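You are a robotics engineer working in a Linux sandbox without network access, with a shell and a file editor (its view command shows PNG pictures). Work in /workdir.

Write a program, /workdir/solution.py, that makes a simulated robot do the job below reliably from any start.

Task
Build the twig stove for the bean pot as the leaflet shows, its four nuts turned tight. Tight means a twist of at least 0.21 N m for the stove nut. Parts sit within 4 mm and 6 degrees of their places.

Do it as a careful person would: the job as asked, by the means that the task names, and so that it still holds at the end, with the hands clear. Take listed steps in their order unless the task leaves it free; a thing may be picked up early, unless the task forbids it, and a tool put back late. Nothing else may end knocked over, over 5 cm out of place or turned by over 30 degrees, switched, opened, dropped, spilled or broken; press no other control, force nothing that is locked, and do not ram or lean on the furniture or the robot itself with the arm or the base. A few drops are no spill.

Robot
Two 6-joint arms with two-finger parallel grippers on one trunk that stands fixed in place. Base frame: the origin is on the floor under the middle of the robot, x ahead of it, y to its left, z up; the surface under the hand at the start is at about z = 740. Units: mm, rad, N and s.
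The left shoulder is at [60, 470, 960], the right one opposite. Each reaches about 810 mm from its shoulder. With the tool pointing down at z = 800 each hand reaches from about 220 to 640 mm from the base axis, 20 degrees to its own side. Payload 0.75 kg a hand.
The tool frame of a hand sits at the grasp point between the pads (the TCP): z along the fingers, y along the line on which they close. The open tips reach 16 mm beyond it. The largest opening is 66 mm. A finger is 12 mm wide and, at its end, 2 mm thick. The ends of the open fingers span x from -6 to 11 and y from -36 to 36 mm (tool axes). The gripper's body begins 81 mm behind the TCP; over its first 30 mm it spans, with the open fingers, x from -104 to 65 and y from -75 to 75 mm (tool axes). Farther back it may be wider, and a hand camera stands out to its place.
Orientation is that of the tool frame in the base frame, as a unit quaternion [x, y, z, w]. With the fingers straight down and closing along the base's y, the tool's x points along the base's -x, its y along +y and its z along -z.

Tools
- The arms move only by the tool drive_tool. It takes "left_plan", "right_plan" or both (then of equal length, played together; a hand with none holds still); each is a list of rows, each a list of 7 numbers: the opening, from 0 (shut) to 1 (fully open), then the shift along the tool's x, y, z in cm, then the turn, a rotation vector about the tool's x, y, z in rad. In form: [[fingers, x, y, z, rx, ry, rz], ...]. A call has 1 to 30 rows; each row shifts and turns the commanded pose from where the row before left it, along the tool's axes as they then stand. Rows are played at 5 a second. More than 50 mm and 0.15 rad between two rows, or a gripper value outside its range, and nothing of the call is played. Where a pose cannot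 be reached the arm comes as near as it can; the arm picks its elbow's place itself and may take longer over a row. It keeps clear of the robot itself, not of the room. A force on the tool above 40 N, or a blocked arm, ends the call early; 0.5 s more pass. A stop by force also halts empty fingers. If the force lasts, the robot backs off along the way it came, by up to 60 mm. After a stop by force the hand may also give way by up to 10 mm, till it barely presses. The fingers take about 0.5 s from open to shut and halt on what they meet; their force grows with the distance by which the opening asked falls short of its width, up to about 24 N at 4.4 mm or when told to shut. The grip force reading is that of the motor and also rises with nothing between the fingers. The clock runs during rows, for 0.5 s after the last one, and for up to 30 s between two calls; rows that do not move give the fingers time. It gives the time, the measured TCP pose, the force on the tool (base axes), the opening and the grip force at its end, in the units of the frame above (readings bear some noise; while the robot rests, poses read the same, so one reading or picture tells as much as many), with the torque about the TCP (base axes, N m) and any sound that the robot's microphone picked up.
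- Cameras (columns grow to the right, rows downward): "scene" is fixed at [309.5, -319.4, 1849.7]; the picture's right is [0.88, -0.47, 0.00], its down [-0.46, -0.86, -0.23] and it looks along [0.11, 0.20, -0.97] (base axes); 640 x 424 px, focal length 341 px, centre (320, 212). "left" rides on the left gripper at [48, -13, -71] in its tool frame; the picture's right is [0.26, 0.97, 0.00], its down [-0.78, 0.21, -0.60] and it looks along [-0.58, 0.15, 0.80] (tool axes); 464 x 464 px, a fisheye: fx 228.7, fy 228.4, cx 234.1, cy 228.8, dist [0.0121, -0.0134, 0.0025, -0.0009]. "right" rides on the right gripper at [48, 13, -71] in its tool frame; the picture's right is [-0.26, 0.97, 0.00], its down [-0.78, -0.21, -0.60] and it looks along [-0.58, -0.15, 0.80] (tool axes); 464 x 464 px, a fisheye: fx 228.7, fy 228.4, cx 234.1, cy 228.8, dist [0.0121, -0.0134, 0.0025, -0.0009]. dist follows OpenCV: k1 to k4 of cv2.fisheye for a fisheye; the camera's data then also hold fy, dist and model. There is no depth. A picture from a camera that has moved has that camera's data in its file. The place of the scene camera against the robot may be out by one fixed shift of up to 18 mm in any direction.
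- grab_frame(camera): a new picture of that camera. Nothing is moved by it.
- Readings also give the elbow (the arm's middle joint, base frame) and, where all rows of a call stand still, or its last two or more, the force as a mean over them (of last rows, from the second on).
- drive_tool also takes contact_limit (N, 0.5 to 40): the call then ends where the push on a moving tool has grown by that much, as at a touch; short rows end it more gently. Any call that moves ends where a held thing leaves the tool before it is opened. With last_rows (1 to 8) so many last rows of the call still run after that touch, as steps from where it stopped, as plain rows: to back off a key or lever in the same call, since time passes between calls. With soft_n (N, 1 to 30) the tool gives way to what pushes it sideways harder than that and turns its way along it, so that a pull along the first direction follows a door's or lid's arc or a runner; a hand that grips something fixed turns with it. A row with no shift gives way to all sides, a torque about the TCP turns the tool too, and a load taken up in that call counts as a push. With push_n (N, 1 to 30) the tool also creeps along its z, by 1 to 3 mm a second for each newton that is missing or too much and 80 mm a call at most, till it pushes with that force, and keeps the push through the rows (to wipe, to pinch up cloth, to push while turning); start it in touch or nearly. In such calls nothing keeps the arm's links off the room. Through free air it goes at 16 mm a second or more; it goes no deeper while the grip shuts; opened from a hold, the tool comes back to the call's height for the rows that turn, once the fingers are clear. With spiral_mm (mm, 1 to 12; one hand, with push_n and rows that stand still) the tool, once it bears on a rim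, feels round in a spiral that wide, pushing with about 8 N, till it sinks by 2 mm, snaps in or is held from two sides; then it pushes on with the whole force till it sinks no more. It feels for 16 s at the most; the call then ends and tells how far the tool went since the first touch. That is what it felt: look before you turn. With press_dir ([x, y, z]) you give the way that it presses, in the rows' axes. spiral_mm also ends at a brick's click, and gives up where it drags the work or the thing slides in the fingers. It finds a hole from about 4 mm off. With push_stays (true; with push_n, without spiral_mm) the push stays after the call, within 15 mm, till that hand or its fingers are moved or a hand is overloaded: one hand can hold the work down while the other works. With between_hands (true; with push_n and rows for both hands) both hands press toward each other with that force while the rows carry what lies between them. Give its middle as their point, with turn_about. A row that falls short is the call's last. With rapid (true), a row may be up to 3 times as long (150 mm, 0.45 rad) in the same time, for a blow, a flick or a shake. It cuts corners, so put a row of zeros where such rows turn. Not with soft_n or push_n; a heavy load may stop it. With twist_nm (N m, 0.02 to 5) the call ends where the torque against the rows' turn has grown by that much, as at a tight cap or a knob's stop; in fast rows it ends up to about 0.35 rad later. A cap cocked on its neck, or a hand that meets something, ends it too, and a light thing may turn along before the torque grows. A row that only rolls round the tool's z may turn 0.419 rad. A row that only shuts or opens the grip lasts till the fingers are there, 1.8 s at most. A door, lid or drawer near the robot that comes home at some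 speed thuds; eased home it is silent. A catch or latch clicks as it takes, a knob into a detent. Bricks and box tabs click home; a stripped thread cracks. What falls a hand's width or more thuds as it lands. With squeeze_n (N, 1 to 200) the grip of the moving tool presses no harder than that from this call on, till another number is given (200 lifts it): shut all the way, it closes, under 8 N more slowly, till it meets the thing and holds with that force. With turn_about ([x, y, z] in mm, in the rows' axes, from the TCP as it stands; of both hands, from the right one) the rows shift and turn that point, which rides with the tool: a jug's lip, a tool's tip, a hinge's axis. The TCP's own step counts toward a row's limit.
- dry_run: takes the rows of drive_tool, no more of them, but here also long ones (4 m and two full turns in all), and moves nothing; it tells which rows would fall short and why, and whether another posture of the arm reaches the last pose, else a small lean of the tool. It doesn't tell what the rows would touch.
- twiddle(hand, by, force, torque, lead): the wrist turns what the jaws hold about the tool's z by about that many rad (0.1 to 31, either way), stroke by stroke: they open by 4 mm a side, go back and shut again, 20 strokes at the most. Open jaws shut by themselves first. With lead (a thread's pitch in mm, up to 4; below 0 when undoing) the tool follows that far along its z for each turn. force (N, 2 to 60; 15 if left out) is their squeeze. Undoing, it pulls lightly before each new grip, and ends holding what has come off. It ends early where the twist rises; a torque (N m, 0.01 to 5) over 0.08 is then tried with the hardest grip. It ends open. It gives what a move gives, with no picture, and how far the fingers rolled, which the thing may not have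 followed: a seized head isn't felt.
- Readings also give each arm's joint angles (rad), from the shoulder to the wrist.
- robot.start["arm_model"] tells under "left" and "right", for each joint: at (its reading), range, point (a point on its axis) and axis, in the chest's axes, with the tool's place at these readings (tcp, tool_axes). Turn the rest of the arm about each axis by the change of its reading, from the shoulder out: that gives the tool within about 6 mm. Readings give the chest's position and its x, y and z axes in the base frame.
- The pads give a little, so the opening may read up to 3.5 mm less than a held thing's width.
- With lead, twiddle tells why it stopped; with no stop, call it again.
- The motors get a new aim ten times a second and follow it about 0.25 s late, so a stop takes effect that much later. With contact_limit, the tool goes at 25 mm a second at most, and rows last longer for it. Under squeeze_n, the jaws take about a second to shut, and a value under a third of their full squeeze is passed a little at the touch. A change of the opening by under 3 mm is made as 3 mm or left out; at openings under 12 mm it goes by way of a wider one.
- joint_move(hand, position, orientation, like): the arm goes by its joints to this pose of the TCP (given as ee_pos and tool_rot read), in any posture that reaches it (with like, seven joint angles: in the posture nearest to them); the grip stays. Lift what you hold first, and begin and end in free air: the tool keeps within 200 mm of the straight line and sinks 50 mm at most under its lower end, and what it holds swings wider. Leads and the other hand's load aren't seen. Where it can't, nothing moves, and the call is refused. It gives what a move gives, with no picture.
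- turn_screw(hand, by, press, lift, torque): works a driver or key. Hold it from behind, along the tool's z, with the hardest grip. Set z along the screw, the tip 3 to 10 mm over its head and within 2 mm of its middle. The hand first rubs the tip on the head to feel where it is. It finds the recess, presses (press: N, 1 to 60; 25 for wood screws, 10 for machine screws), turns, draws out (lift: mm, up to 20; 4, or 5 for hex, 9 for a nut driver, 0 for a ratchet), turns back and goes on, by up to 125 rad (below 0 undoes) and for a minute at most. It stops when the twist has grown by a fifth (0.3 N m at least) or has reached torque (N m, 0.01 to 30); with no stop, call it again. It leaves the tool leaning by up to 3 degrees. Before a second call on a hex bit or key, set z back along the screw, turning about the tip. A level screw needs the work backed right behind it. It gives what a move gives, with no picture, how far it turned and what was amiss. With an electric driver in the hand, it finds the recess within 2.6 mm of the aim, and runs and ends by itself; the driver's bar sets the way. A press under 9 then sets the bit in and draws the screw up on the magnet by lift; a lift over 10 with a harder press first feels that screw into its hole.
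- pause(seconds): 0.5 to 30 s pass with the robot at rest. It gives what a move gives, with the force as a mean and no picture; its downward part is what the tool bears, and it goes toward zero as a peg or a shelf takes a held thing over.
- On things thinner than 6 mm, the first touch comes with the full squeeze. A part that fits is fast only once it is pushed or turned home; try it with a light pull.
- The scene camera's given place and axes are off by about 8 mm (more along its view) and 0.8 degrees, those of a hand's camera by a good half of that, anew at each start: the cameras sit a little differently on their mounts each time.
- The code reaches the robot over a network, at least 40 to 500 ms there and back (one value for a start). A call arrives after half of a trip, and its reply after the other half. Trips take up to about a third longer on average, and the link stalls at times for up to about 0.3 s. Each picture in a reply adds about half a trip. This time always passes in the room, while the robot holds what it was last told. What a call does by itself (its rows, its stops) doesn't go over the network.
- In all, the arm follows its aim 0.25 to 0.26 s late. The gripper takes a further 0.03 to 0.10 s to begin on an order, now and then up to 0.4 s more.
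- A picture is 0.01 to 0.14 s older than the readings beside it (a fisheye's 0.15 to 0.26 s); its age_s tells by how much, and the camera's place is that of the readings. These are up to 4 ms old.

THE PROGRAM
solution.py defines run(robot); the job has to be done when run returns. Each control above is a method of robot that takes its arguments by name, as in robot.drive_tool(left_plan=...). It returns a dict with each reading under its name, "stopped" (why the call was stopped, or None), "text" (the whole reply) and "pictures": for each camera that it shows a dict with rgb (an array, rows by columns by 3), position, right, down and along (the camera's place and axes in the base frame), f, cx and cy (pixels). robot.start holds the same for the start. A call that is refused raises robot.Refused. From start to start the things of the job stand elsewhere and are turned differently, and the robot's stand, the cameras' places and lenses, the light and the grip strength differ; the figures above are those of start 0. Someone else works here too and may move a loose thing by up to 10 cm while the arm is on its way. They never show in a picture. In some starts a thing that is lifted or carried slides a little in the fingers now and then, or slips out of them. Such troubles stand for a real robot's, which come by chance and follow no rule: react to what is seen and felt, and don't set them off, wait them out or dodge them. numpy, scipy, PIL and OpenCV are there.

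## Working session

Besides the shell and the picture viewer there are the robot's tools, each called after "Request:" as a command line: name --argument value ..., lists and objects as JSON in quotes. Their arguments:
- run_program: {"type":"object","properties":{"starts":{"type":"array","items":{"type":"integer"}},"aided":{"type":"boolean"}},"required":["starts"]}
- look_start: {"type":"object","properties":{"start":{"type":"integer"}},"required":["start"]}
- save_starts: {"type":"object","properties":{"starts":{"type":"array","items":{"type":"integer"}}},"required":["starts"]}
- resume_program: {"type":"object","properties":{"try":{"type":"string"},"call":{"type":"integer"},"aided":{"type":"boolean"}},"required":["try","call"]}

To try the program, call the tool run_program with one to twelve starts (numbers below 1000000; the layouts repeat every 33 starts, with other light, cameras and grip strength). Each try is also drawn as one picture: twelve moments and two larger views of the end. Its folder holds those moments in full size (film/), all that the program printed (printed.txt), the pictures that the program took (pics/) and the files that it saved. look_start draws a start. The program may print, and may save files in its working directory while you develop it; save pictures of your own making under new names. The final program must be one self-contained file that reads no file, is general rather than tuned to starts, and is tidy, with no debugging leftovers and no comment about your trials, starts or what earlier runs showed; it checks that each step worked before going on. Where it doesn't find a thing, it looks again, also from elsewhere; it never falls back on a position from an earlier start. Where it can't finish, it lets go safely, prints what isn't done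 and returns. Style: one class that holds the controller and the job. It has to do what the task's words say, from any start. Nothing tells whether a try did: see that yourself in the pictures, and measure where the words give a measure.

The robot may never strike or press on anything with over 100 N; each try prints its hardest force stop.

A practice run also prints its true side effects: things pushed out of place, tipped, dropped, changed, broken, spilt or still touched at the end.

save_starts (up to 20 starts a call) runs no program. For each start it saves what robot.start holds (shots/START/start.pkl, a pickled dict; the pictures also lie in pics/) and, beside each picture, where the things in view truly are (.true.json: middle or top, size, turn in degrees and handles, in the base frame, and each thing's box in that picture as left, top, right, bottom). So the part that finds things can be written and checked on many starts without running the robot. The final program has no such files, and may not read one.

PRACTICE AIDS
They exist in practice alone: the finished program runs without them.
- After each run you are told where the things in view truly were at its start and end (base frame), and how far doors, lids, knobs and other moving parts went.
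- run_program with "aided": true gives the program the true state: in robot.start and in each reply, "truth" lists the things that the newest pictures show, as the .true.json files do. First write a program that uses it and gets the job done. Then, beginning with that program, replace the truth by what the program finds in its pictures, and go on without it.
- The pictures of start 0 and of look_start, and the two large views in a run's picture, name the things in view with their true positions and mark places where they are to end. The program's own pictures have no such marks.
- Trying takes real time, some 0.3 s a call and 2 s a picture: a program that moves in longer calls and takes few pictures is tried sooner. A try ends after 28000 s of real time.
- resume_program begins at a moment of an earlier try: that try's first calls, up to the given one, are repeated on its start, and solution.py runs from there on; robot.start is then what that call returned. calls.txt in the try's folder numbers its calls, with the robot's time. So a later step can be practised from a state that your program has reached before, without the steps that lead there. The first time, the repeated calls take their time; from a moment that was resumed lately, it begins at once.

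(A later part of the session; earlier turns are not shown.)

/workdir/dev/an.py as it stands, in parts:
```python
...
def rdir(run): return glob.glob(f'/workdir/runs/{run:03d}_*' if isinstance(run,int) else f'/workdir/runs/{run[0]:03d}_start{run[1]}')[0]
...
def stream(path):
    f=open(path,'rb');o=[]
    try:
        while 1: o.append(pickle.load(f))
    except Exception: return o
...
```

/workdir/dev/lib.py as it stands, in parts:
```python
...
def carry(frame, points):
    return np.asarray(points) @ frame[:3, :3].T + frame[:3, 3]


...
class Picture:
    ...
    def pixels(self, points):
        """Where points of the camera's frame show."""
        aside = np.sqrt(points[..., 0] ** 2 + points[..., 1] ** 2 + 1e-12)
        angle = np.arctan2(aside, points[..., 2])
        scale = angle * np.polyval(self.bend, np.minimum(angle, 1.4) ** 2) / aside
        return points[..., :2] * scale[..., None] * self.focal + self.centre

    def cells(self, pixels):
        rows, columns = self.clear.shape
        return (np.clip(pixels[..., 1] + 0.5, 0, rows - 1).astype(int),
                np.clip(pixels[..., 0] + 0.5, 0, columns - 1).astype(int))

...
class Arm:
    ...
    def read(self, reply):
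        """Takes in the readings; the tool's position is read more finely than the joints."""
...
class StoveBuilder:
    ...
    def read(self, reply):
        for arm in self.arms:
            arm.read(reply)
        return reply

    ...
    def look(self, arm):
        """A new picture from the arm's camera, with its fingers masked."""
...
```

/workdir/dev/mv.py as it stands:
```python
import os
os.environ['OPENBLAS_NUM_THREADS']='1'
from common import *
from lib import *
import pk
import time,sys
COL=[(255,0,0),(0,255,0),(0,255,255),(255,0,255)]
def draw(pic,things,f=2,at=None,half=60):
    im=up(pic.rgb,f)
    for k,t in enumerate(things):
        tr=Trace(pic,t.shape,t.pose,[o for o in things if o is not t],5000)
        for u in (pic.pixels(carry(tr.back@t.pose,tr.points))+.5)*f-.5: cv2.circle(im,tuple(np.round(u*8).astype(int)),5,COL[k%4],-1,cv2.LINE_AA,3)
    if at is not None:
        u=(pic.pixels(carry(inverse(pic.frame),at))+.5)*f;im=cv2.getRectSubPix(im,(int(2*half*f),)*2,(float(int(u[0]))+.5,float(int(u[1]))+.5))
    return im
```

```bash
cd /workdir/dev; sed -n '1560,1660p' ../runs/063_start124/log.txt | grep -v "settle\|drift\|lower" | cut -c1-150
```

```text
[946 2036] * move twig bar 0.67 right 1 
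[947 2038] TEXT stops so far: 2, the hardest at 41 N
[948 2045] TEXT stops so far: 2, the hardest at 41 N
[949 2047] TEXT stops so far: 2, the hardest at 41 N
[950 2047] again twig bar 0.87 262.0 35.28 [-1.1 -4.1 -1.  -8.9  0.1 -0.2]
[951 2051] TEXT stops so far: 2, the hardest at 41 N
[952 2053] TEXT stops so far: 2, the hardest at 41 N
[953 2055] TEXT stops so far: 2, the hardest at 41 N
[953 2055] gripped 57.2 57.4 0.0 26.9
[954 2057] TEXT stops so far: 2, the hardest at 41 N
[955 2057] hold 57.2 0.89 275 50.21 [ 0.  -0.2 -1.2  0.3  8.2  0.3]
[955 2057] put inf None
[955 2057] SETBACK the twig bar can't be put down as it is held
[956 2059] TEXT stops so far: 2, the hardest at 41 N
[957 2062] TEXT stops so far: 2, the hardest at 41 N
[958 2063] TEXT stops so far: 2, the hardest at 41 N
[958 2063] put 3.73 0.0
[959 2068] TEXT stops so far: 2, the hardest at 41 N
[960 2070] TEXT stops so far: 2, the hardest at 41 N
[960 2070] CHECKPOINT hover
[960 2070] joints [0.14 0.21 2.19 0.11 0.92 0.1 ]
[961 2070]     wide 0.75 0.77 [-0.8  0.2 -1.3  1.2 -0.3 -0.1]
[961 2070] hold 57.2 0.78 286 2.58 [-0.4 -0.2 -0.5  0.2  9.1  0.4]
[961 2070]     wide 0.64 0.68 [-1.8 -1.2  4.6  1.  -0.2  0.2]
[962 2073] TEXT stops so far: 2, the hardest at 41 N
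[963 2073]     wide 0.76 0.77 [-0.8 -0.1 -0.7  0.4 -0.  -0.3]
[963 2073] hold 57.2 0.76 283 1.3 [-0.6 -0.3 -0.2  0.3  9.2  0.5]
[963 2073]     wide 0.66 0.7 [-1.7 -1.1  5.3  1.1 -0.2  0.1]
[964 2075] TEXT stops so far: 2, the hardest at 41 N
[965 2076] TEXT stops so far: 2, the hardest at 41 N
[966 2077] TEXT stops so far: 2, the hardest at 41 N
[967 2078] TEXT stops so far: 2, the hardest at 41 N
[968 2080] TEXT stops so far: 2, the hardest at 41 N
[969 2080] TEXT stops so far: 2, the hardest at 41 N
[970 2080]     wide 0.74 0.79 [  1.7  -3.4   1.8 -28.3  -3.4   0.1]
[970 2080] hold 57.2 0.74 251 1.37 [-0.9 -0.3  0.3  0.3  8.9  0.4]
[970 2080]     wide 0.69 0.71 [-2.6 -0.6  4.9  0.9 -0.3  0.3]
[970 2080] in 0 6.64 0.37 [-0.47 -0.04  0.25]
[971 2082] TEXT stops so far: 2, the hardest at 41 N
[972 2084] TEXT stops so far: 2, the hardest at 41 N
[973 2084] TEXT stops so far: 2, the hardest at 41 N
[974 2084]     wide 0.73 0.78 [ 0.3  9.1  2.4 -6.5 -1.6  0. ]
[974 2084] hold 57.2 0.72 252 0.4 [-0.7 -0.3  0.   0.3  9.1  0.4]
[974 2084]     wide 0.68 0.7 [-1.7 -0.8  5.7  1.  -0.2  0.1]
[974 2084] down 0 1.05 1.17 [ 0.33 -0.08 -0.23]
[974 2084] * inserted twig bar 0 1.05 1.17
[975 2086] TEXT stops so far: 2, the hardest at 41 N
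[976 2089] TEXT stops so far: 2, the hardest at 41 N
[977 2089]     wide 0.7 0.83 [-4.9  8.  -0.9 -5.2  0.1  0.2]
[977 2089] again twig bar 0.83 244.0 2.43 [-4.9  8.  -0.9 -5.2  0.1  0.2]
[977 2089] * move twig bar 1.11 right 1 
[978 2091] TEXT stops so far: 2, the hardest at 41 N
[979 2092] TEXT stops so far: 2, the hardest at 41 N
[980 2092]     wide 0.77 0.78 [-0.5  2.3 -3.8  4.6 -1.3  0.4]
[980 2092] again twig bar 0.77 270.0 1.62 [ 0.6  1.4 -0.   1.8 -0.5  0.3]
[981 2095] TEXT stops so far: 2, the hardest at 41 N
[982 2097] TEXT stops so far: 2, the hardest at 41 N
[983 2099] TEXT stops so far: 2, the hardest at 41 N
[983 2099] gripped 57.1 57.4 0.0 27.2
[984 2102] TEXT stops so far: 2, the hardest at 41 N
[985 2102] hold 57.1 0.85 270 4.17 [3.2 0.1 1.2 0.5 1.5 0.4]
[985 2102] put 0.11 1
[986 2103] TEXT stops so far: 2, the hardest at 41 N
[987 2111] TEXT stops so far: 2, the hardest at 41 N
[988 2115] TEXT stops so far: 2, the hardest at 41 N
[988 2115] CHECKPOINT hover
[988 2115] joints [ 1.11  0.54  1.59 -0.31  0.89 -1.84]
[989 2115]     wide 0.53 0.94 [  2.6 -19.9  15.4 -11.2  -5.2   1.5]
[989 2115] hold 57.1 0.94 278 10.47 [ -5.3  -0.3 -17.1  -4.4  -9.7  -3.1]
[989 2115]     wide 0.76 0.77 [-2.2  1.2  1.2  0.1 -0.   0.2]
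[989 2115] SETBACK the twig bar has slid in the fingers
[990 2117] TEXT stops so far: 2, the hardest at 41 N
[991 2120] TEXT stops so far: 2, the hardest at 41 N
[992 2121] TEXT stops so far: 2, the hardest at 41 N
[993 2128] TEXT stops so far: 2, the hardest at 41 N
[994 2130] TEXT stops so far: 2, the hardest at 41 N
[995 2131] TEXT stops so far: 2, the hardest at 41 N
[996 2135] TEXT stops so far: 2, the hardest at 41 N
[997 2135]     wide 0.74 0.72 [-3.   1.   0.6 -0.3 -0.3 -0.2]
[998 2137] TEXT stops so far: 2, the hardest at 41 N
[999 2141] TEXT stops so far: 2, the hardest at 41 N
[1000 2141]     wide 0.69 0.68 [-2.8  3.2  0.6 -0.5 -0.1  0.3]
```

```bash
cd /workdir/dev; for f in ../runs/0[56]*/log.txt; do awk -v F=$f '/move twig bar/{on=1} on&&/gripped/{w=w" "$5} on&&/SETBACK/{s++} on&&/inserted twig/{a=a" "$7} /CHECKPOINT fitted twig/{ok=1} /CHECKPOINT drawn/{on=0} END{if(w!="") print substr(F,9,13), "w:"w, "att:"a, "sb:"s+0, "ok:"ok+0}' $f; done
```

```text
050_start34/l w: 12.2 18 57.4 att: 0 0 sb:0 ok:1
050_start35/l w: 12.2 12.2 12.2 57.4 att: 0 0 0 0 sb:4 ok:1
050_start44/l w: 57.4 att: 0 sb:0 ok:1
052_start42/l w: 57.4 att: 0 sb:0 ok:1
052_start43/l w: 57.4 att: 0 sb:0 ok:1
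053_start67/l w: 12.2 18 57.4 57.4 att: 4 0 3 sb:0 ok:1
053_start70/l w: 11.8 57.4 57.4 57.4 57.4 att: 1 0 sb:9 ok:0
053_start72/l w: 57.4 att: 0 sb:0 ok:1
053_start88/l w: 57.4 att: 0 sb:0 ok:1
053_start90/l w: 57.4 att: 0 sb:0 ok:1
053_start94/l w: 57.4 att: 0 sb:0 ok:1
055_start103/ w: 11.8 57.4 att: 0 0 sb:1 ok:1
055_start110/ w: 57.4 att: 0 sb:0 ok:1
055_start113/ w: 57.4 att: 0 sb:0 ok:1
055_start117/ w: 12.2 57.4 57.4 att: 0 0 1 sb:1 ok:1
058_start107/ w: 57.4 att: sb:10 ok:0
058_start108/ w: 57.4 att: 0 sb:0 ok:1
058_start111/ w: 12.2 12.2 57.4 att: 0 0 sb:1 ok:1
058_start112/ w: 57.4 att: 0 sb:0 ok:1
058_start139/ w: 57.4 att: 0 sb:0 ok:1
063_start102/ w: 57.4 att: 0 sb:0 ok:1
063_start123/ w: 57.4 att: 0 sb:0 ok:1
063_start124/ w: 57.4 57.4 57.4 57.4 att: 0 0 0 sb:11 ok:0
063_start126/ w: 12.2 57.4 att: 0 0 sb:0 ok:1
063_start127/ w: 57.4 att: 0 sb:0 ok:1
063_start129/ w: 57.4 att: 0 sb:0 ok:1
063_start74/l w: 6.8 57.4 att: 0 0 sb:2 ok:1
```

```bash
cd /workdir/dev; sed -n '1660,2075p' ../runs/063_start124/log.txt | grep -v "settle\|drift\|lower\|TEXT stops\|  wide" | cut -c1-130
```

```text
[1000 2141] * base 0.62 2165.88 [ 2.  -1.7 -0.4  0.1  0.3  0. ]
[1000 2141] put 5.93 1
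[1004 2162] CHECKPOINT hover
[1004 2162] joints [ 1.13  0.53  1.72 -0.63  0.69 -1.5 ]
[1005 2162] hold 57.1 0.82 272 20.09 [ -5.8  -0.2 -16.1  -4.5 -14.6  -3.1]
[1008 2167] hold 57.1 0.89 257 9.63 [  0.4   0.  -16.9   0.2 -11.1  -0.3]
[1014 2181] rubbed [-1.12 -5.36 -5.05] [6.  8.2 2.2]
[1015 2181] hold 57.2 0.83 253 36.59 [  3.1  -0.  -17.5   0.5  -9.6  -0.7]
[1015 2181] in 0 16.31 6.8 [-1.1   2.01 -0.12]
[1020 2187] hold 57.2 0.76 254 0.56 [  3.2  -0.  -17.6   0.5  -8.8  -0.7]
[1026 2200] rubbed [-5.01 -0.07 -5.34] [5.5 5.3 4.9]
[1027 2200] hold 57.2 0.85 252 6.7 [  3.   -0.  -16.9   0.7  -9.2  -1. ]
[1027 2200] in 1 12.9 5.89 [-0.39  0.69  0.32]
[1032 2206] hold 57.2 0.87 253 6.54 [  3.2   0.  -17.6   0.7  -6.5  -0.9]
[1038 2219] rubbed [-4.18  2.78 -4.18] [4.  4.4 2.5]
[1039 2219] hold 57.2 0.84 251 30.58 [  2.1  -0.  -15.3   0.8  -8.2  -1.1]
[1039 2219] in 2 11.38 5.04 [-0.26 -0.98  0.47]
[1042 2223] hold 57.2 0.83 251 0.36 [  2.1  -0.  -15.2   0.8  -8.7  -1.1]
[1049 2237] rubbed [-2.05 -2.83 -5.8 ] [4.6 8.7 2.1]
[1050 2237] hold 57.2 0.87 252 1.18 [  1.9  -0.  -14.7   0.8  -9.   -1.1]
[1050 2237] in 3 9.96 4.17 [-0.65  0.47 -0.24]
[1054 2249] rubbed [-2.8   0.03 -5.2 ] [3.2 6.1 2.5]
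[1055 2249] hold 57.2 0.87 254 1.03 [  1.8  -0.  -14.3   0.8  -9.4  -1.1]
[1055 2249] down 3 9.18 2.99 [-0.32  0.08  0.34]
[1060 2255] hold 57.2 0.83 254 0.17 [  1.8  -0.  -14.2   0.9  -9.3  -1.1]
[1068 2270] rubbed [-2.75 -1.15 -6.03] [2.  4.  4.9]
[1069 2270] hold 57.2 0.85 253 0.51 [  1.7  -0.  -14.    0.8  -9.5  -1. ]
[1069 2270] in 4 8.95 2.96 [-0.4   0.2   0.32]
[1074 2282] rubbed [-1.51  0.55 -6.17] [2.3 4.3 4.6]
[1075 2282] hold 57.2 0.87 250 0.23 [  1.6  -0.  -13.8   0.8  -9.6  -1. ]
[1075 2282] down 4 8.39 2.0 [-0.32  0.22  0.52]
[1075 2282] SETBACK the twig bar does not go into its place
[1086 2309] * base 0.64 2215.15 [-0.1  0.3  0.3  0.2 -0.3  0.1]
[1086 2309] put 11.7 4.0
[1089 2322] CHECKPOINT hover
[1089 2322] joints [0.11 0.43 1.99 0.15 1.22 0.08]
[1090 2322] hold 57.2 0.71 250 0.66 [  1.5  -0.  -13.8   0.9 -10.1  -1.1]
[1092 2325] hold 57.2 0.82 249 0.06 [  1.4  -0.  -13.7   0.9 -10.2  -1.1]
[1100 2333] hold 57.4 0.76 373 30.32 [  0.5  -0.1 -11.2   0.9 -11.9  -1. ]
[1100 2333] in 0 5.71 1.42 [0.36 0.98 0.36]
[1100 2333] * inserted twig bar 0 5.71 1.42
[1103 2338] again twig bar 0.73 262.0 3.2 [-4.3 -1.1  2.3 -0.5  1.3 -0.6]
[1103 2338] * move twig bar 3.28 right 1 
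[1106 2341] again twig bar 0.74 260.0 15.1 [ 5.7 -2.5 -4.4 -4.  -1.5  0.1]
[1110 2350] gripped 57.2 57.4 0.0 26.9
[1112 2352] hold 57.2 0.8 367 3.53 [ 0.  -0.   0.7 -0.4 -8.7 -0.4]
[1112 2352] put 1.0 1
[1115 2366] CHECKPOINT hover
[1115 2366] joints [ 1.16  0.52  1.68 -0.57  0.8  -1.59]
[1116 2366] hold 57.2 0.64 340 37.29 [ 1.4  0.   2.9  0.  21.2 -0. ]
[1116 2366] SETBACK the twig bar has slid in the fingers
[1127 2392] * base 0.65 2191.77 [ 0.1  0.1  0.  -0.  -0.1  0. ]
[1127 2392] put 3.65 0.0
[1130 2405] CHECKPOINT hover
[1130 2405] joints [0.17 0.08 2.35 0.06 0.67 0.17]
[1131 2405] hold 57.2 0.61 334 7.56 [ 0.5  0.1  4.3  0.  22.   0. ]
[1133 2408] hold 57.2 0.62 327 1.3 [ 0.2  0.   4.7  0.  22.2  0. ]
[1140 2415] hold 57.2 0.65 285 1.01 [ 0.2 -0.1  4.8  0.1 22.2  0.1]
[1140 2415] in 0 8.23 0.85 [ 0.03 -0.   -0.76]
[1145 2420] hold 57.2 0.7 263 3.48 [ 0.7 -0.1  4.1  0.2 22.6  0.1]
[1145 2420] down 0 0.36 0.91 [ 0.37 -0.65  0.19]
[1145 2420] * inserted twig bar 0 0.36 0.91
[1148 2424] again twig bar 0.58 262.0 10.94 [-2.9  7.5  2.1 -3.3  0.2 -0.3]
[1148 2424] * move twig bar 3.79 right 1 
[1151 2428] again twig bar 0.73 270.0 29.53 [-1.8 -7.2 -0.9 -7.6  2.3 -0. ]
[1155 2437] gripped 57.2 57.4 0.0 27.1
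[1157 2440] hold 57.2 0.77 246 6.31 [-0.6 -0.   4.2 -0.4  5.6  0.4]
[1157 2440] put 2.13 1
[1160 2453] CHECKPOINT hover
[1160 2453] joints [ 1.07  0.54  1.56 -0.21  0.91 -1.96]
[1161 2453] hold 57.2 0.7 294 47.95 [ 2.2  0.   4.6 -0.4 12.1  0.4]
[1164 2458] hold 57.2 0.93 258 9.44 [ -9.5  -1.9  -3.2  -4.1 -19.8  -1.1]
[1164 2458] SETBACK the stove is not where it was
[1175 2483] * base 0.63 2325.83 [-0.3  0.7  0.2 -0.  -0.  -0.3]
[1175 2483] put 4.15 0.0
[1178 2496] CHECKPOINT hover
[1178 2496] joints [0.15 0.51 1.86 0.11 1.46 0.14]
[1179 2496] hold 57.2 0.8 261 5.56 [ -0.8   0.1 -17.8  -2.4 -39.    0.1]
[1179 2496] SETBACK the twig bar has slid in the fingers
[1182 2502] put inf None
[1182 2502] SETBACK the twig bar can't be put down as it is held
[1185 2511] put inf None
[1185 2511] SETBACK the twig bar can't be put down as it is held
[1188 2520] put inf None
[1188 2520] SETBACK the twig bar can't be put down as it is held
[1191 2529] put inf None
[1191 2529] SETBACK the twig bar can't be put down as it is held
[1191 2529] put inf None
[1191 2529] SETBACK the twig bar can't be put down as it is held
```

```bash
cd /workdir/dev; cat zz.py | head -30; python zz.py 063:124:1075:3 063:124:1112:3 063:124:1116:3 063:124:1161:3 063:124:1164:3 063:124:1179:3 && echo ok
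```

```text
"""zz.py RUN:START:n:K ... : crops round the K-th fit of each look"""
from an import *
A=[];B=[];S=220
for a in sys.argv[1:]:
    *r,n,K=map(int,a.split(':'));r=tuple(r);p=look(r,n);m,sh,T,share=[x for x in stream(rdir(r)+'/marks.pkl') if x[0]==n][K]
    u=p.pixels(carry(T,Trace(p,sh,p.frame@T,[],900).points));c=(u.min(0)+u.max(0))/2;h=(u.max(0)-u.min(0)).max()/2+18;f=S/2/h
    M=np.array([[f,0,S/2-f*c[0]],[0,f,S/2-f*c[1]]]);im=cv2.warpAffine(np.uint8(255*(p.rgb/255.)**.75),M,(S,S),flags=cv2.INTER_CUBIC);A.append(lab(im,n))
    for v in (u-c)*f+S/2: cv2.circle(im,tuple(np.round(v*8).astype(int)),5,COL[0],-1,cv2.LINE_AA,3)
    B.append(lab(im,round(share,2)))
save('a.png',tile(A+B,len(A)));print('drawn')Traceback (most recent call last):
  File "/workdir/dev/zz.py", line 5, in <module>
    *r,n,K=map(int,a.split(':'));r=tuple(r);p=look(r,n);m,sh,T,share=[x for x in stream(rdir(r)+'/marks.pkl') if x[0]==n][K]
                                                                     ~~~~~~~~~~~~~~~~~~~~~~~~~~~~~~~~~~~~~~~~~~~~~~~~~~~~^^^
IndexError: list index out of range
```

```bash
cd /workdir/dev; python zz.py 063:124:1075:0 063:124:1112:0 063:124:1116:0 063:124:1161:0 063:124:1164:0 063:124:1179:0 && echo ok
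```

```text
drawn
ok
```

View /workdir/view/a.png

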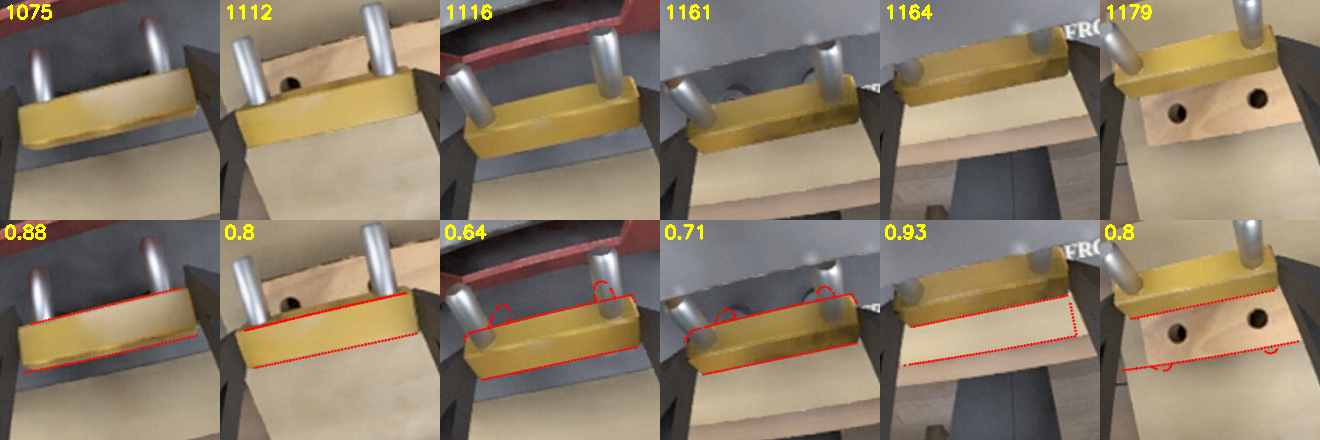

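```bash
cd /workdir/dev; sed -n '/^class Match/,/^def scan/p' src/d_vision.py; cat an.py; python zz.py 063:124:955:0 063:124:985:0 063:124:989:0 063:124:1008:0 063:124:1015:0 063:124:1157:0 && echo ok
```

```text
class Match:
    """A shape's pose as fitted to pictures.

    `share` is how much of its visible outline lies on their edges, `length` that outline's length
    in pixels, `information` what the pictures alone tell of the pose, and `surprise` how far the
    pose is from the one expected, in squared deviations.
    """

    def __init__(self, frame, share=0.0, length=0.0, information=np.zeros((6, 6)), surprise=0.0):
        self.pose, self.share, self.length = frame, share, length
        self.information, self.surprise = information, surprise

    @property
    def merit(self):
        return self.share - 0.002 * self.surprise * (1 + self.surprise / 8)


class Fit:
    """Fits a shape to the edges of some pictures, near a guess of its pose with a given covariance."""

    def __init__(self, pictures, shape, guess, spread, others=()):
        self.pictures, self.shape, self.others = pictures, shape, others
        self.guess, self.spread, self.firmness = guess, spread, np.linalg.inv(spread)

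    def _traces(self, frame, most):
        most = max(100, most / max(1, len(self.pictures)))
        traces = (Trace(picture, self.shape, frame, self.others, most) for picture in self.pictures)
        return [trace for trace in traces if len(trace) >= 10]

    def _search(self, traces, count):
        """Promising poses, by annealed random search."""
        random, total = np.random.default_rng(0), sum(map(len, traces))
        root = np.linalg.cholesky(self.spread)
        scaled = np.vstack([trace.project(self.guess)[2] for trace in traces]).reshape(-1, 6) @ root
        sizes, ways = np.linalg.eigh(scaled.T @ scaled / total)
        sizes, root = np.sqrt(np.maximum(sizes, 1e-9)), root @ ways

        def frames(draws):
            changes = draws @ root.T
            return self.guess @ poses(changes[:, :3], Rotation.from_rotvec(changes[:, 3:]).as_matrix())

        def scores(draws):
            tried = frames(draws)
            return sum(trace.nearness(tried) for trace in traces) / total - 0.002 * (draws ** 2).sum(1)

        draws = random.normal(size=(int(np.clip(12 * np.prod(1 + sizes / 2), 200, 2500)), 6))
        draws[0] = 0
        values = scores(draws)
        for keep, tries, stride in ((24, 16, 3.0), (14, 20, 2.0), (8, 24, 1.2), (count, 30, 0.7)):
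            leaders = []
            for index in np.argsort(-values)[:200]:
                if len(leaders) < keep and (norm((draws[leaders] - draws[index]) * sizes) > 2.5).all():
                    leaders.append(index)
            steps = random.normal(size=(len(leaders), tries, 6)) * np.minimum(0.6 * stride / sizes, 0.6)
            steps[:, 0] = 0
            trials = draws[leaders, None] + steps
            values = scores(trials.reshape(-1, 6)).reshape(-1, tries)
            draws, values = trials[np.arange(len(leaders)), values.argmax(1)], values.max(1)
        return list(frames(draws[values > 0.8 * values.max() - 0.01]))

    def _settle(self, traces, frame, widths):
        """Draws the outline onto the nearest edges, heeding ever nearer ones."""
        edges = [trace.edges(frame, round(2 * widths[0] + 1)) for trace in traces]
        motion, places, worth = (np.vstack(column) for column in zip(*edges))
        before, change = to_change(inverse(self.guess) @ frame), np.zeros(6)
        trust = min(1.0, 150 / len(places)) / 0.6 ** 2
        for width in widths:
            misses = places - (motion @ change)[:, None]
            likely = worth * np.exp(-0.5 * (misses / width) ** 2)
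            weights = likely / (likely.sum(1, keepdims=True) + 0.15) * trust
            information = motion.T @ (weights.sum(1)[:, None] * motion)
            pull = motion.T @ (weights * misses).sum(1) - self.firmness @ (before + change)
            change = change + np.linalg.solve(information + self.firmness, pull)
        share = (worth * np.exp(-0.5 * ((places - (motion @ change)[:, None]) / 0.9) ** 2)).max(1).mean()
        length, total = sum(trace.length for trace in traces), before + change
        return Match(frame @ from_change(change), share, length, information, total @ self.firmness @ total)

    def best(self, rivals=4):
        """The best match, after so many rival poses have been followed up."""
        few, traces = self._traces(self.guess, 220), self._traces(self.guess, 450)
        if not few or not traces:
            return Match(self.guess)
        starts = self._search(few, rivals) + [self.guess]
        best = max((self._settle(traces, start, (2, 2, 1.5, 1.5, 1, 1, 1)) for start in starts), key=merit)
        traces = self._traces(best.pose, 900)
        if not traces:
            return Match(self.guess)
        for widths in ((1.5, 1.5, 1.2, 1, 1), (1, 0.8, 0.7, 0.7), (0.7, 0.7, 0.7)):
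            best = self._settle(traces, best.pose, widths)
        return best


def merit(match):
    return match.merit


def support(match):
    """How much more of the pictures' edges the match explains than chance would."""
    return (match.share - 0.33) * match.length


def scan(pictures, shape, stances, places, others=(), most=60):
"""offline analysis of Dev runs"""
from mv import *
def rdir(run): return glob.glob(f'/workdir/runs/{run:03d}_*' if isinstance(run,int) else f'/workdir/runs/{run[0]:03d}_start{run[1]}')[0]
def lookn(run): return [int(f[-8:-4]) for f in sorted(glob.glob(rdir(run)+'/looks/*.pkl'))]
def look(run,n,arms=None):
    d=pickle.load(open(rdir(run)+'/looks/%04d.pkl'%n,'rb'));p=Picture(d['data']);a=Arm(d['side']);a.errors=d['errors'];a.mount=d['mount'];a.joints=d['joints'];a.width=d['width']
    if arms: b=arms[d['side']=='right'];a.errors=b.errors;a.mount=b.mount
    p.arm=a;p.joints=d['joints'];p.frame=a.tool@a.mount;p.n=n;p.truth=d['truth']
    for piece in Hand(d['width']).pieces(): p.clear&=~p.patch(carry(inverse(a.mount),piece))
    return p
def stream(path):
    f=open(path,'rb');o=[]
    try:
        while 1: o.append(pickle.load(f))
    except Exception: return o
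def ck(run,n=None):
    fs=sorted(glob.glob(rdir(run)+'/ck_*.pkl'),key=lambda f:int(f.split('_')[-1][:-4]))
    return pickle.load(open(fs[-1] if n is None else fs[0] if n==0 else rdir(run)+'/ck_%d.pkl'%n,'rb'))
def lab(im,t):
    im=np.ascontiguousarray(im).copy();cv2.putText(im,str(t),(4,18),0,.6,(255,255,0),2);return im
def surveys():
    o={}
    for d in sorted(glob.glob('/workdir/runs/*/ck_*.pkl')):
        r,s=d.split('/')[-2].split('_start')
        if 19<=int(r)<=23: o[int(s)]=(int(r),int(s))
    return [o[k] for k in sorted(o)]
def filepic(f):
    d=json.load(open(f[:-4]+'.json'));d['rgb']=cv2.imread(f)[...,::-1];return Picture(d)
def survey(r,pics=True):
    c=ck(r);b=StoveBuilder.__new__(StoveBuilder);b.step=None;b.setbacks=0;b.__dict__.update(c);b.note=b.say=lambda *a:None
    for t,s in zip(b.fixtures,(TABLE_TOP,STAND,BOARD,BASE,LEAFLET,WALL_AND_SILL)): t.shape=s
    aside=min(b.board.pose[1,3],-18)
    if len(b.fixtures)<6: b.fixtures.append(Thing(WALL_AND_SILL,pose(Y*aside)))
    for a in b.arms: a.__dict__.update({**Arm(a.side).__dict__,**{k:v for k,v in a.__dict__.items() if k!='home'}})
    b.right.elbow_room=20-aside
    return b,[look(r,n,b.arms) for n in lookn(r)] if pics else None
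def truths(r):
    seen={}
    for n,k,kw,rep in stream(rdir(r)+'/replies.pkl'):
        for t in rep.get('truth') or []:
            if not any(u['name']==t['name'] and norm(np.subtract(u['centre'],t['centre']))<6 for u in seen.values()): seen[len(seen)]=t
    return list(seen.values())
def state(run,n=None):
    b=StoveBuilder.__new__(StoveBuilder);b.__dict__.update(ck(run,n));b.note=b.say=lambda *a:None;b.mark=lambda *a:None
    return b
drawn
ok
```

View /workdir/view/a.png

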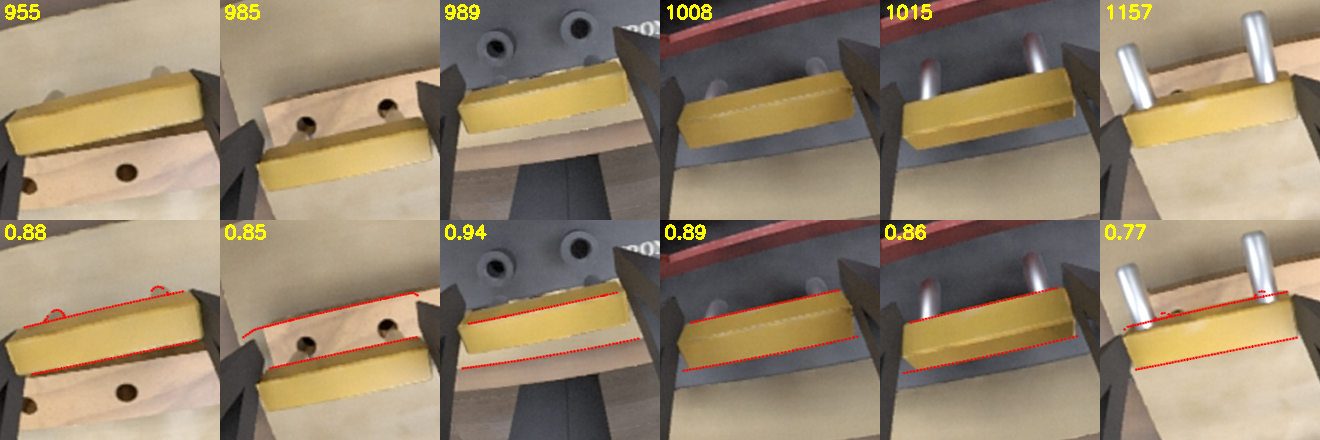

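```bash
cd /workdir/dev; cat > q50.py <<'E'
"""all looks in which the bar was located from close by"""
from an import *
import re
def barlooks():
    out=[]
    for d in sorted(glob.glob('/workdir/runs/0[56]*_start*')):
        r,s=map(int,d.split('/')[-1].split('_start'))
        try: lines=open(d+'/log.txt').read().split('\n')
        except Exception: continue
        on=False
        for l in lines:
            if '* move' in l: on='twig bar' in l
            m=re.match(r'\[(\d+) \d+\] (hold|again twig bar) (.*)',l)
            if on and m: out.append(((r,s),int(m[1]),m[2][:4],m[3]))
    return out
if __name__=='__main__':
    last=None
    for r,n,k,t in barlooks():
        v=np.array(t.split('[')[1].strip(']').split(),float)
        if r!=last: print();print(r,end=' ');last=r
        if r!=(63,124) and r!=(53,70): print('A%.0f'%v[3] if k=='agai' else '%.0f'%v[4],end=' ')
E
python q50.py
```

```text
(50, 34) A8 2 -0 1 1 A1 A-2 0 -3 -8 -5 
(50, 35) A-0 A-2 A8 -2 -1 -1 -1 A-0 A-2 -6 0 1 2 A2 A-1 5 2 5 6 A-1 A2 A4 -10 -8 -8 -9 -9 
(50, 44) A-0 1 -2 -0 5 5 
(52, 42) A1 -1 -2 -2 -2 -2 
(52, 43) A-5 -5 -6 -6 -2 -2 
(53, 67) A7 -3 2 3 8 4 8 5 9 5 10 5 5 A7 A0 4 6 6 8 A6 A-10 -8 -9 -9 -9 -9 -9 -10 -9 -9 -6 -6 
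(53, 70) 
(53, 72) A1 -2 -2 -1 -2 -6 
(53, 88) A0 -1 -1 -1 -5 -6 
(53, 90) A-2 -3 -2 -3 -1 
(53, 94) A0 -2 2 3 5 4 
(55, 103) A3 -3 -2 -1 -1 -1 A2 A-0 A3 -1 -5 -6 -6 -6 
(55, 110) A2 0 1 1 11 
(55, 113) A2 -2 -2 -2 -3 -3 
(55, 117) A0 A-2 7 8 8 13 A3 A5 3 -2 -1 0 A-4 A3 -1 -6 -7 -7 -7 -9 -9 
(58, 107) A4 A-0 A-5 A1 A0 A-3 A1 A2 
(58, 108) A-3 6 3 4 5 5 
(58, 111) A2 -2 -3 -3 -3 A-5 A4 A-6 -5 -3 -2 -2 -3 
(58, 112) A1 -6 -6 -5 -6 -6 
(58, 139) A-1 -3 -5 -5 -5 -5 
(63, 102) A-2 -1 0 -1 -1 -1 
(63, 123) A-1 -3 -2 -2 -2 -2 
(63, 124) 
(63, 126) A-1 -5 -4 -2 -2 A-1 A2 4 -0 -1 -0 0 
(63, 127) A2 -4 -3 -2 -2 
(63, 129) A7 -3 -3 -4 -4 
(63, 74) A-4 A7 A5 -5 -3 -3 -3 A5 A2 -12 -12 -11 -10 -8 
```

```bash
cd /workdir/dev; sed -n '/^class Picture/,/^class Match/p' src/d_vision.py | grep -v '^\s*$' | sed -n '1,200p' | awk '/def (__init__|pixels|patch|painted|paint|vents|tint|colour)/,/^    def (nearness|edges|project)/' | head -120; grep -n "PAINTS" src/*.py; grep -n "chamfered" src/b_shape.py
```

```text
    def __init__(self, data):
        rgb = np.asarray(data["rgb"], np.float32)
        self.rgb = np.asarray(data["rgb"], np.uint8) #DEV
        axes = np.array([data["right"], data["down"], data["along"]]).T
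        self.frame = pose(data["position"], Rotation.from_matrix(axes).as_matrix())
        self.focal = np.array([data["f"], data.get("fy", data["f"])], np.float32)
        self.centre = np.array([data["cx"], data["cy"]], np.float32)
        self.bend = np.float32([*data.get("dist", self.PINHOLE)[::-1], 1])
        rows, columns = np.indices(rgb.shape[:2])
        self.clear = np.hypot(columns - self.centre[0], rows - self.centre[1]) < 1.065 * self.focal[0]
        self.clear[[0, 1, -2, -1]] = self.clear[:, [0, 1, -2, -1]] = False
        self.shade = cv2.GaussianBlur(np.log(rgb + 60), (0, 0), 0.6)
        self.arm = self.joints = None
    @property
    def eye(self):
        return self.frame[:3, 3]
    def patch(self, corners):
        """A map of what a convex piece with these corners, in the camera's frame, hides."""
        depth = unit(corners.mean(0))
        flat = corners / (corners @ depth)[:, None]
        rim = flat[cv2.convexHull(np.float32(np.cross(flat, depth)[:, :2]), returnPoints=False)[:, 0]]
        rim = np.linspace(rim, np.roll(rim, -1, 0), 6, endpoint=False, axis=1).reshape(-1, 3)
        border = [np.round(self.pixels(rim)).astype(np.int32)]
        hidden = cv2.fillPoly(np.zeros(self.clear.shape, np.uint8), border, 1)
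        return cv2.polylines(hidden, border, True, 1, 5) > 0
    def pixels(self, points):
        """Where points of the camera's frame show."""
        aside = np.sqrt(points[..., 0] ** 2 + points[..., 1] ** 2 + 1e-12)
        angle = np.arctan2(aside, points[..., 2])
        scale = angle * np.polyval(self.bend, np.minimum(angle, 1.4) ** 2) / aside
        return points[..., :2] * scale[..., None] * self.focal + self.centre
    def cells(self, pixels):
        rows, columns = self.clear.shape
        return (np.clip(pixels[..., 1] + 0.5, 0, rows - 1).astype(int),
                np.clip(pixels[..., 0] + 0.5, 0, columns - 1).astype(int))
    def shows(self, points, things=()):
        """Which points of the base frame are in view."""
        shown = self.clear[self.cells(self.pixels(carry(inverse(self.frame), points)))]
        shown[shown] = ~screened(points[shown], self.eye, things)
        return shown
    def _worth(self, strength):
        return strength ** 2 / (strength ** 2 + self.CONTRAST ** 2)
    @cached_property
    def edge_nearness(self):
        """For each direction, a map that is high on edges that face that way and fades off them."""
        across = cv2.Sobel(self.shade, -1, 1, 0, scale=1 / 8)
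        down = cv2.Sobel(self.shade, -1, 0, 1, scale=1 / 8)
        mean = np.full((1, 3), 1 / 3)
        xx, yy, xy = (cv2.transform(a * b, mean) for a, b in ((across, across), (down, down), (across, down)))
        strength, facing = np.sqrt(xx + yy), np.arctan2(2 * xy, xx - yy) / 2
        rows, columns = np.indices(strength.shape, np.float32)
        dx, dy = np.cos(facing), np.sin(facing)
        beside = np.maximum(cv2.remap(strength, columns + dx, rows + dy, cv2.INTER_LINEAR),
                            cv2.remap(strength, columns - dx, rows - dy, cv2.INTER_LINEAR))
        crest = (strength >= beside) & self.clear
        worth, facing = self._worth(strength[crest]), facing[crest]
        kernels = [cv2.getStructuringElement(kind, (3, 3)) for kind in (cv2.MORPH_CROSS, cv2.MORPH_RECT)]
        maps = np.zeros((self.DIRECTIONS, *strength.shape), np.float32)
        for index, layer in enumerate(maps):
            layer[crest] = worth * np.cos(facing - index * np.pi / self.DIRECTIONS) ** 8
            for kernel in kernels * 3:
                np.maximum(layer, 0.72 * cv2.dilate(layer, kernel), out=layer)
        maps[:, ~self.clear] = 0.2
        return maps
    def explained(self, things, width):
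        """For each direction, a map of the strips along those edges of the things that face that way."""
        maps = np.zeros((self.DIRECTIONS, *self.clear.shape), np.uint8)
        for thing in things:
            maps[Trace(self, thing.shape, thing.pose, [other for other in things if other is not thing], 3000).cells] = 1
        maps |= np.roll(maps, 1, 0) | np.roll(maps, -1, 0)
        return np.array([cv2.dilate(layer, np.ones((width, width))) for layer in maps], bool)
    def enclosure(self, known):
        """A map that is high inside small closed outlines, other than those of the known things."""
        narrow, long = [], []
        for index, layer in enumerate(np.maximum(self.edge_nearness - 0.3, 0) / 0.7 * ~self.explained(known, 7)):
            way, sides = rotation(Z * index * np.pi / self.DIRECTIONS)[:2, 0], []
            for reach in (15, -15, 26, -26):
                ends = np.round(26 + np.outer([2 * np.sign(reach), reach], way)).astype(int).tolist()
                sides.append(cv2.dilate(layer, cv2.line(np.zeros((53, 53), np.uint8), *ends, 1)).clip(0))
            narrow.append(np.sqrt(sides[0] * sides[1]))
            long.append((sides[2] + sides[3]) / 2)
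        return np.sqrt(cv2.GaussianBlur(np.max(narrow * np.roll(long, self.DIRECTIONS // 2, 0), 0), (0, 0), 1.5))
    def painted(self, kind, known):
        """A map: 1 on this kind's paint, but for that of the known parts; -1 off it, where nothing known may hide it."""
        like, tall = np.zeros((2, *self.clear.shape), bool)
        for thing in known:
            corners = carry(inverse(self.frame) @ thing.pose, list(itertools.product(*thing.shape.bounds.T)))
            if (thing.kind or thing.shape is BASE) and (corners @ corners.mean(0)).min() > 0:
                tall |= self.patch(corners)
                like |= self.patch(corners) & (thing.kind is kind)
        tints = np.array(PAINTS[kind])
        return np.where((self.shade @ tints.T).min(2) > 1, 1.0 - like, tall - 1.0) * self.clear
    def vents(self, frame, things):
        """A list with one number: how plainly a sheet at this pose has its vents. Empty if they would not show."""
        row = np.outer(VENT_PITCH / 2 * np.arange(-7, 8), X) + VENT_HEIGHT * Z
        shown, sight = self.shows(carry(frame, row[1::2]), things), self.eye - carry(frame, row[7])
        if shown.sum() < 3 or abs(unit(sight) @ frame[:3, 1]) < norm(sight) / 900:
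            return []
        rows = (grid(-3, 3, -4, 4, 1) @ np.array([X, Z, Y]))[:, None] + row
        shades = self.shade[self.cells(self.pixels(carry(inverse(self.frame) @ frame, rows)))]
        left, vent, right = shades[:, :-1:2], shades[:, 1::2], shades[:, 2::2]
        return [np.median((norm(vent - (left + right) / 2) - norm(left - right))[:, shown], 1).max()]
    def edges_across(self, pixels, normals, reach):
    def __init__(self, picture, shape, frame, others, most):
        self.picture, self.back = picture, inverse(picture.frame)
        eye, seen = carry(inverse(frame), picture.eye), self.back @ frame
        points, runs = shape.outline(eye)
        pixels = picture.pixels(carry(seen, points))
        strokes = picture.pixels(carry(seen, points + runs)) - pixels
        lengths = norm(strokes) * picture.clear[picture.cells(pixels)]
        spacing = max(2.0, lengths.sum() / most)
        chosen = np.diff(np.floor(np.cumsum(np.minimum(lengths, spacing)) / spacing), prepend=0) > 0
        chosen[chosen] = ~shape.hides(points[chosen], eye)
        chosen[chosen] = ~screened(carry(frame, points[chosen]), picture.eye, others)
        self.points, self.runs = points[chosen], runs[chosen]
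        self.length = np.maximum(lengths[chosen], spacing).sum()
        facing = np.arctan2(-strokes[chosen, 0], strokes[chosen, 1]) / np.pi
        self.facing = np.round(facing * picture.DIRECTIONS).astype(int) % picture.DIRECTIONS
        self.cells = (self.facing, *picture.cells(pixels[chosen]))
    def __len__(self):
src/c_parts.py:201:PAINTS = {WALLS: [(-7, 7, 0), (-8, 24, -16)], FRONTS: [(2.4, -2.4, 0)]}
src/d_vision.py:110:        tints = np.array(PAINTS[kind])
7:    Between the two heights `rounded` it shows no edges; if `chamfered`, only its silhouette counts close by.
10:    def __init__(self, boxes=(), rods=(), bores=(), rings=(), rounded=(0, 0), chamfered=False, step=2.5):
15:        self.rings, self.rounded, self.chamfered, self.step = rings, rounded, chamfered, step
81:        if self.chamfered and norm(eye) < 165:
```

```bash
cd /workdir/dev; cat > q51.py <<'E'
from q50 import *
last=None;rows=[]
for r,n,k,t in barlooks():
    if r in((63,124),(53,70)) or r==last or k!='hold': continue
    last=r
    p=look(r,n);ms=[x for x in stream(rdir(r)+'/marks.pkl') if x[0]==n]
    T=ms[0][2];pts=carry(T,np.array([(x,0,30) for x in range(-22,23,4)]))
    sh=p.shade[p.cells(p.pixels(pts))];y=sh[:,1]-sh[:,2];rg=sh[:,0]-sh[:,1]
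    all_=(p.shade[...,1]-p.shade[...,2])[p.clear]
    print(r,n,'bar g-b',np.round(np.percentile(y,[10,50,90]),2),'r-g',np.median(rg).round(2),'picture',np.round(np.percentile(all_,[50,75,90]),2))
E
python q51.py
```

```text
(50, 34) 47 bar g-b [0.26 0.43 0.51] r-g 0.12 picture [0.03 0.08 0.12]
(50, 35) 1178 bar g-b [0.13 0.3  0.48] r-g 0.11 picture [0.03 0.05 0.1 ]
(50, 44) 826 bar g-b [0.38 0.4  0.45] r-g 0.11 picture [0.06 0.1  0.13]
(52, 42) 1324 bar g-b [0.33 0.37 0.45] r-g 0.15 picture [0.06 0.1  0.12]
(52, 43) 1074 bar g-b [0.39 0.4  0.43] r-g 0.15 picture [0.05 0.1  0.14]
(53, 67) 46 bar g-b [0.25 0.35 0.46] r-g 0.13 picture [0.07 0.11 0.14]
(53, 72) 775 bar g-b [0.39 0.41 0.42] r-g 0.16 picture [0.07 0.15 0.18]
(53, 88) 873 bar g-b [0.48 0.51 0.55] r-g 0.17 picture [0.11 0.16 0.22]
(53, 90) 984 bar g-b [0.52 0.57 0.61] r-g 0.11 picture [0.12 0.14 0.19]
(53, 94) 1159 bar g-b [0.42 0.44 0.45] r-g 0.15 picture [0.08 0.13 0.15]
(55, 103) 839 bar g-b [0.07 0.39 0.43] r-g 0.13 picture [0.   0.07 0.09]
(55, 110) 999 bar g-b [0.16 0.22 0.41] r-g 0.08 picture [0.07 0.11 0.15]
(55, 113) 801 bar g-b [0.51 0.53 0.54] r-g 0.19 picture [0.02 0.13 0.15]
(55, 117) 902 bar g-b [0.13 0.21 0.35] r-g 0.14 picture [0.09 0.15 0.18]
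(58, 108) 1083 bar g-b [0.21 0.29 0.43] r-g 0.11 picture [0.12 0.15 0.17]
(58, 111) 747 bar g-b [0.39 0.41 0.48] r-g 0.15 picture [0.05 0.07 0.12]
(58, 112) 1155 bar g-b [0.31 0.38 0.44] r-g 0.11 picture [0.02 0.1  0.14]
(58, 139) 927 bar g-b [0.31 0.41 0.43] r-g 0.14 picture [0.06 0.11 0.14]
(63, 102) 886 bar g-b [0.44 0.51 0.54] r-g 0.08 picture [0.11 0.13 0.19]
(63, 123) 922 bar g-b [0.47 0.47 0.48] r-g 0.17 picture [0.11 0.13 0.18]
(63, 126) 837 bar g-b [0.38 0.39 0.47] r-g 0.14 picture [0.05 0.09 0.12]
(63, 127) 1092 bar g-b [0.43 0.45 0.48] r-g 0.16 picture [0.09 0.16 0.2 ]
(63, 129) 934 bar g-b [0.46 0.47 0.48] r-g 0.16 picture [0.03 0.11 0.14]
(63, 74) 815 bar g-b [0.54 0.55 0.56] r-g 0.24 picture [0.11 0.17 0.2 ]
```

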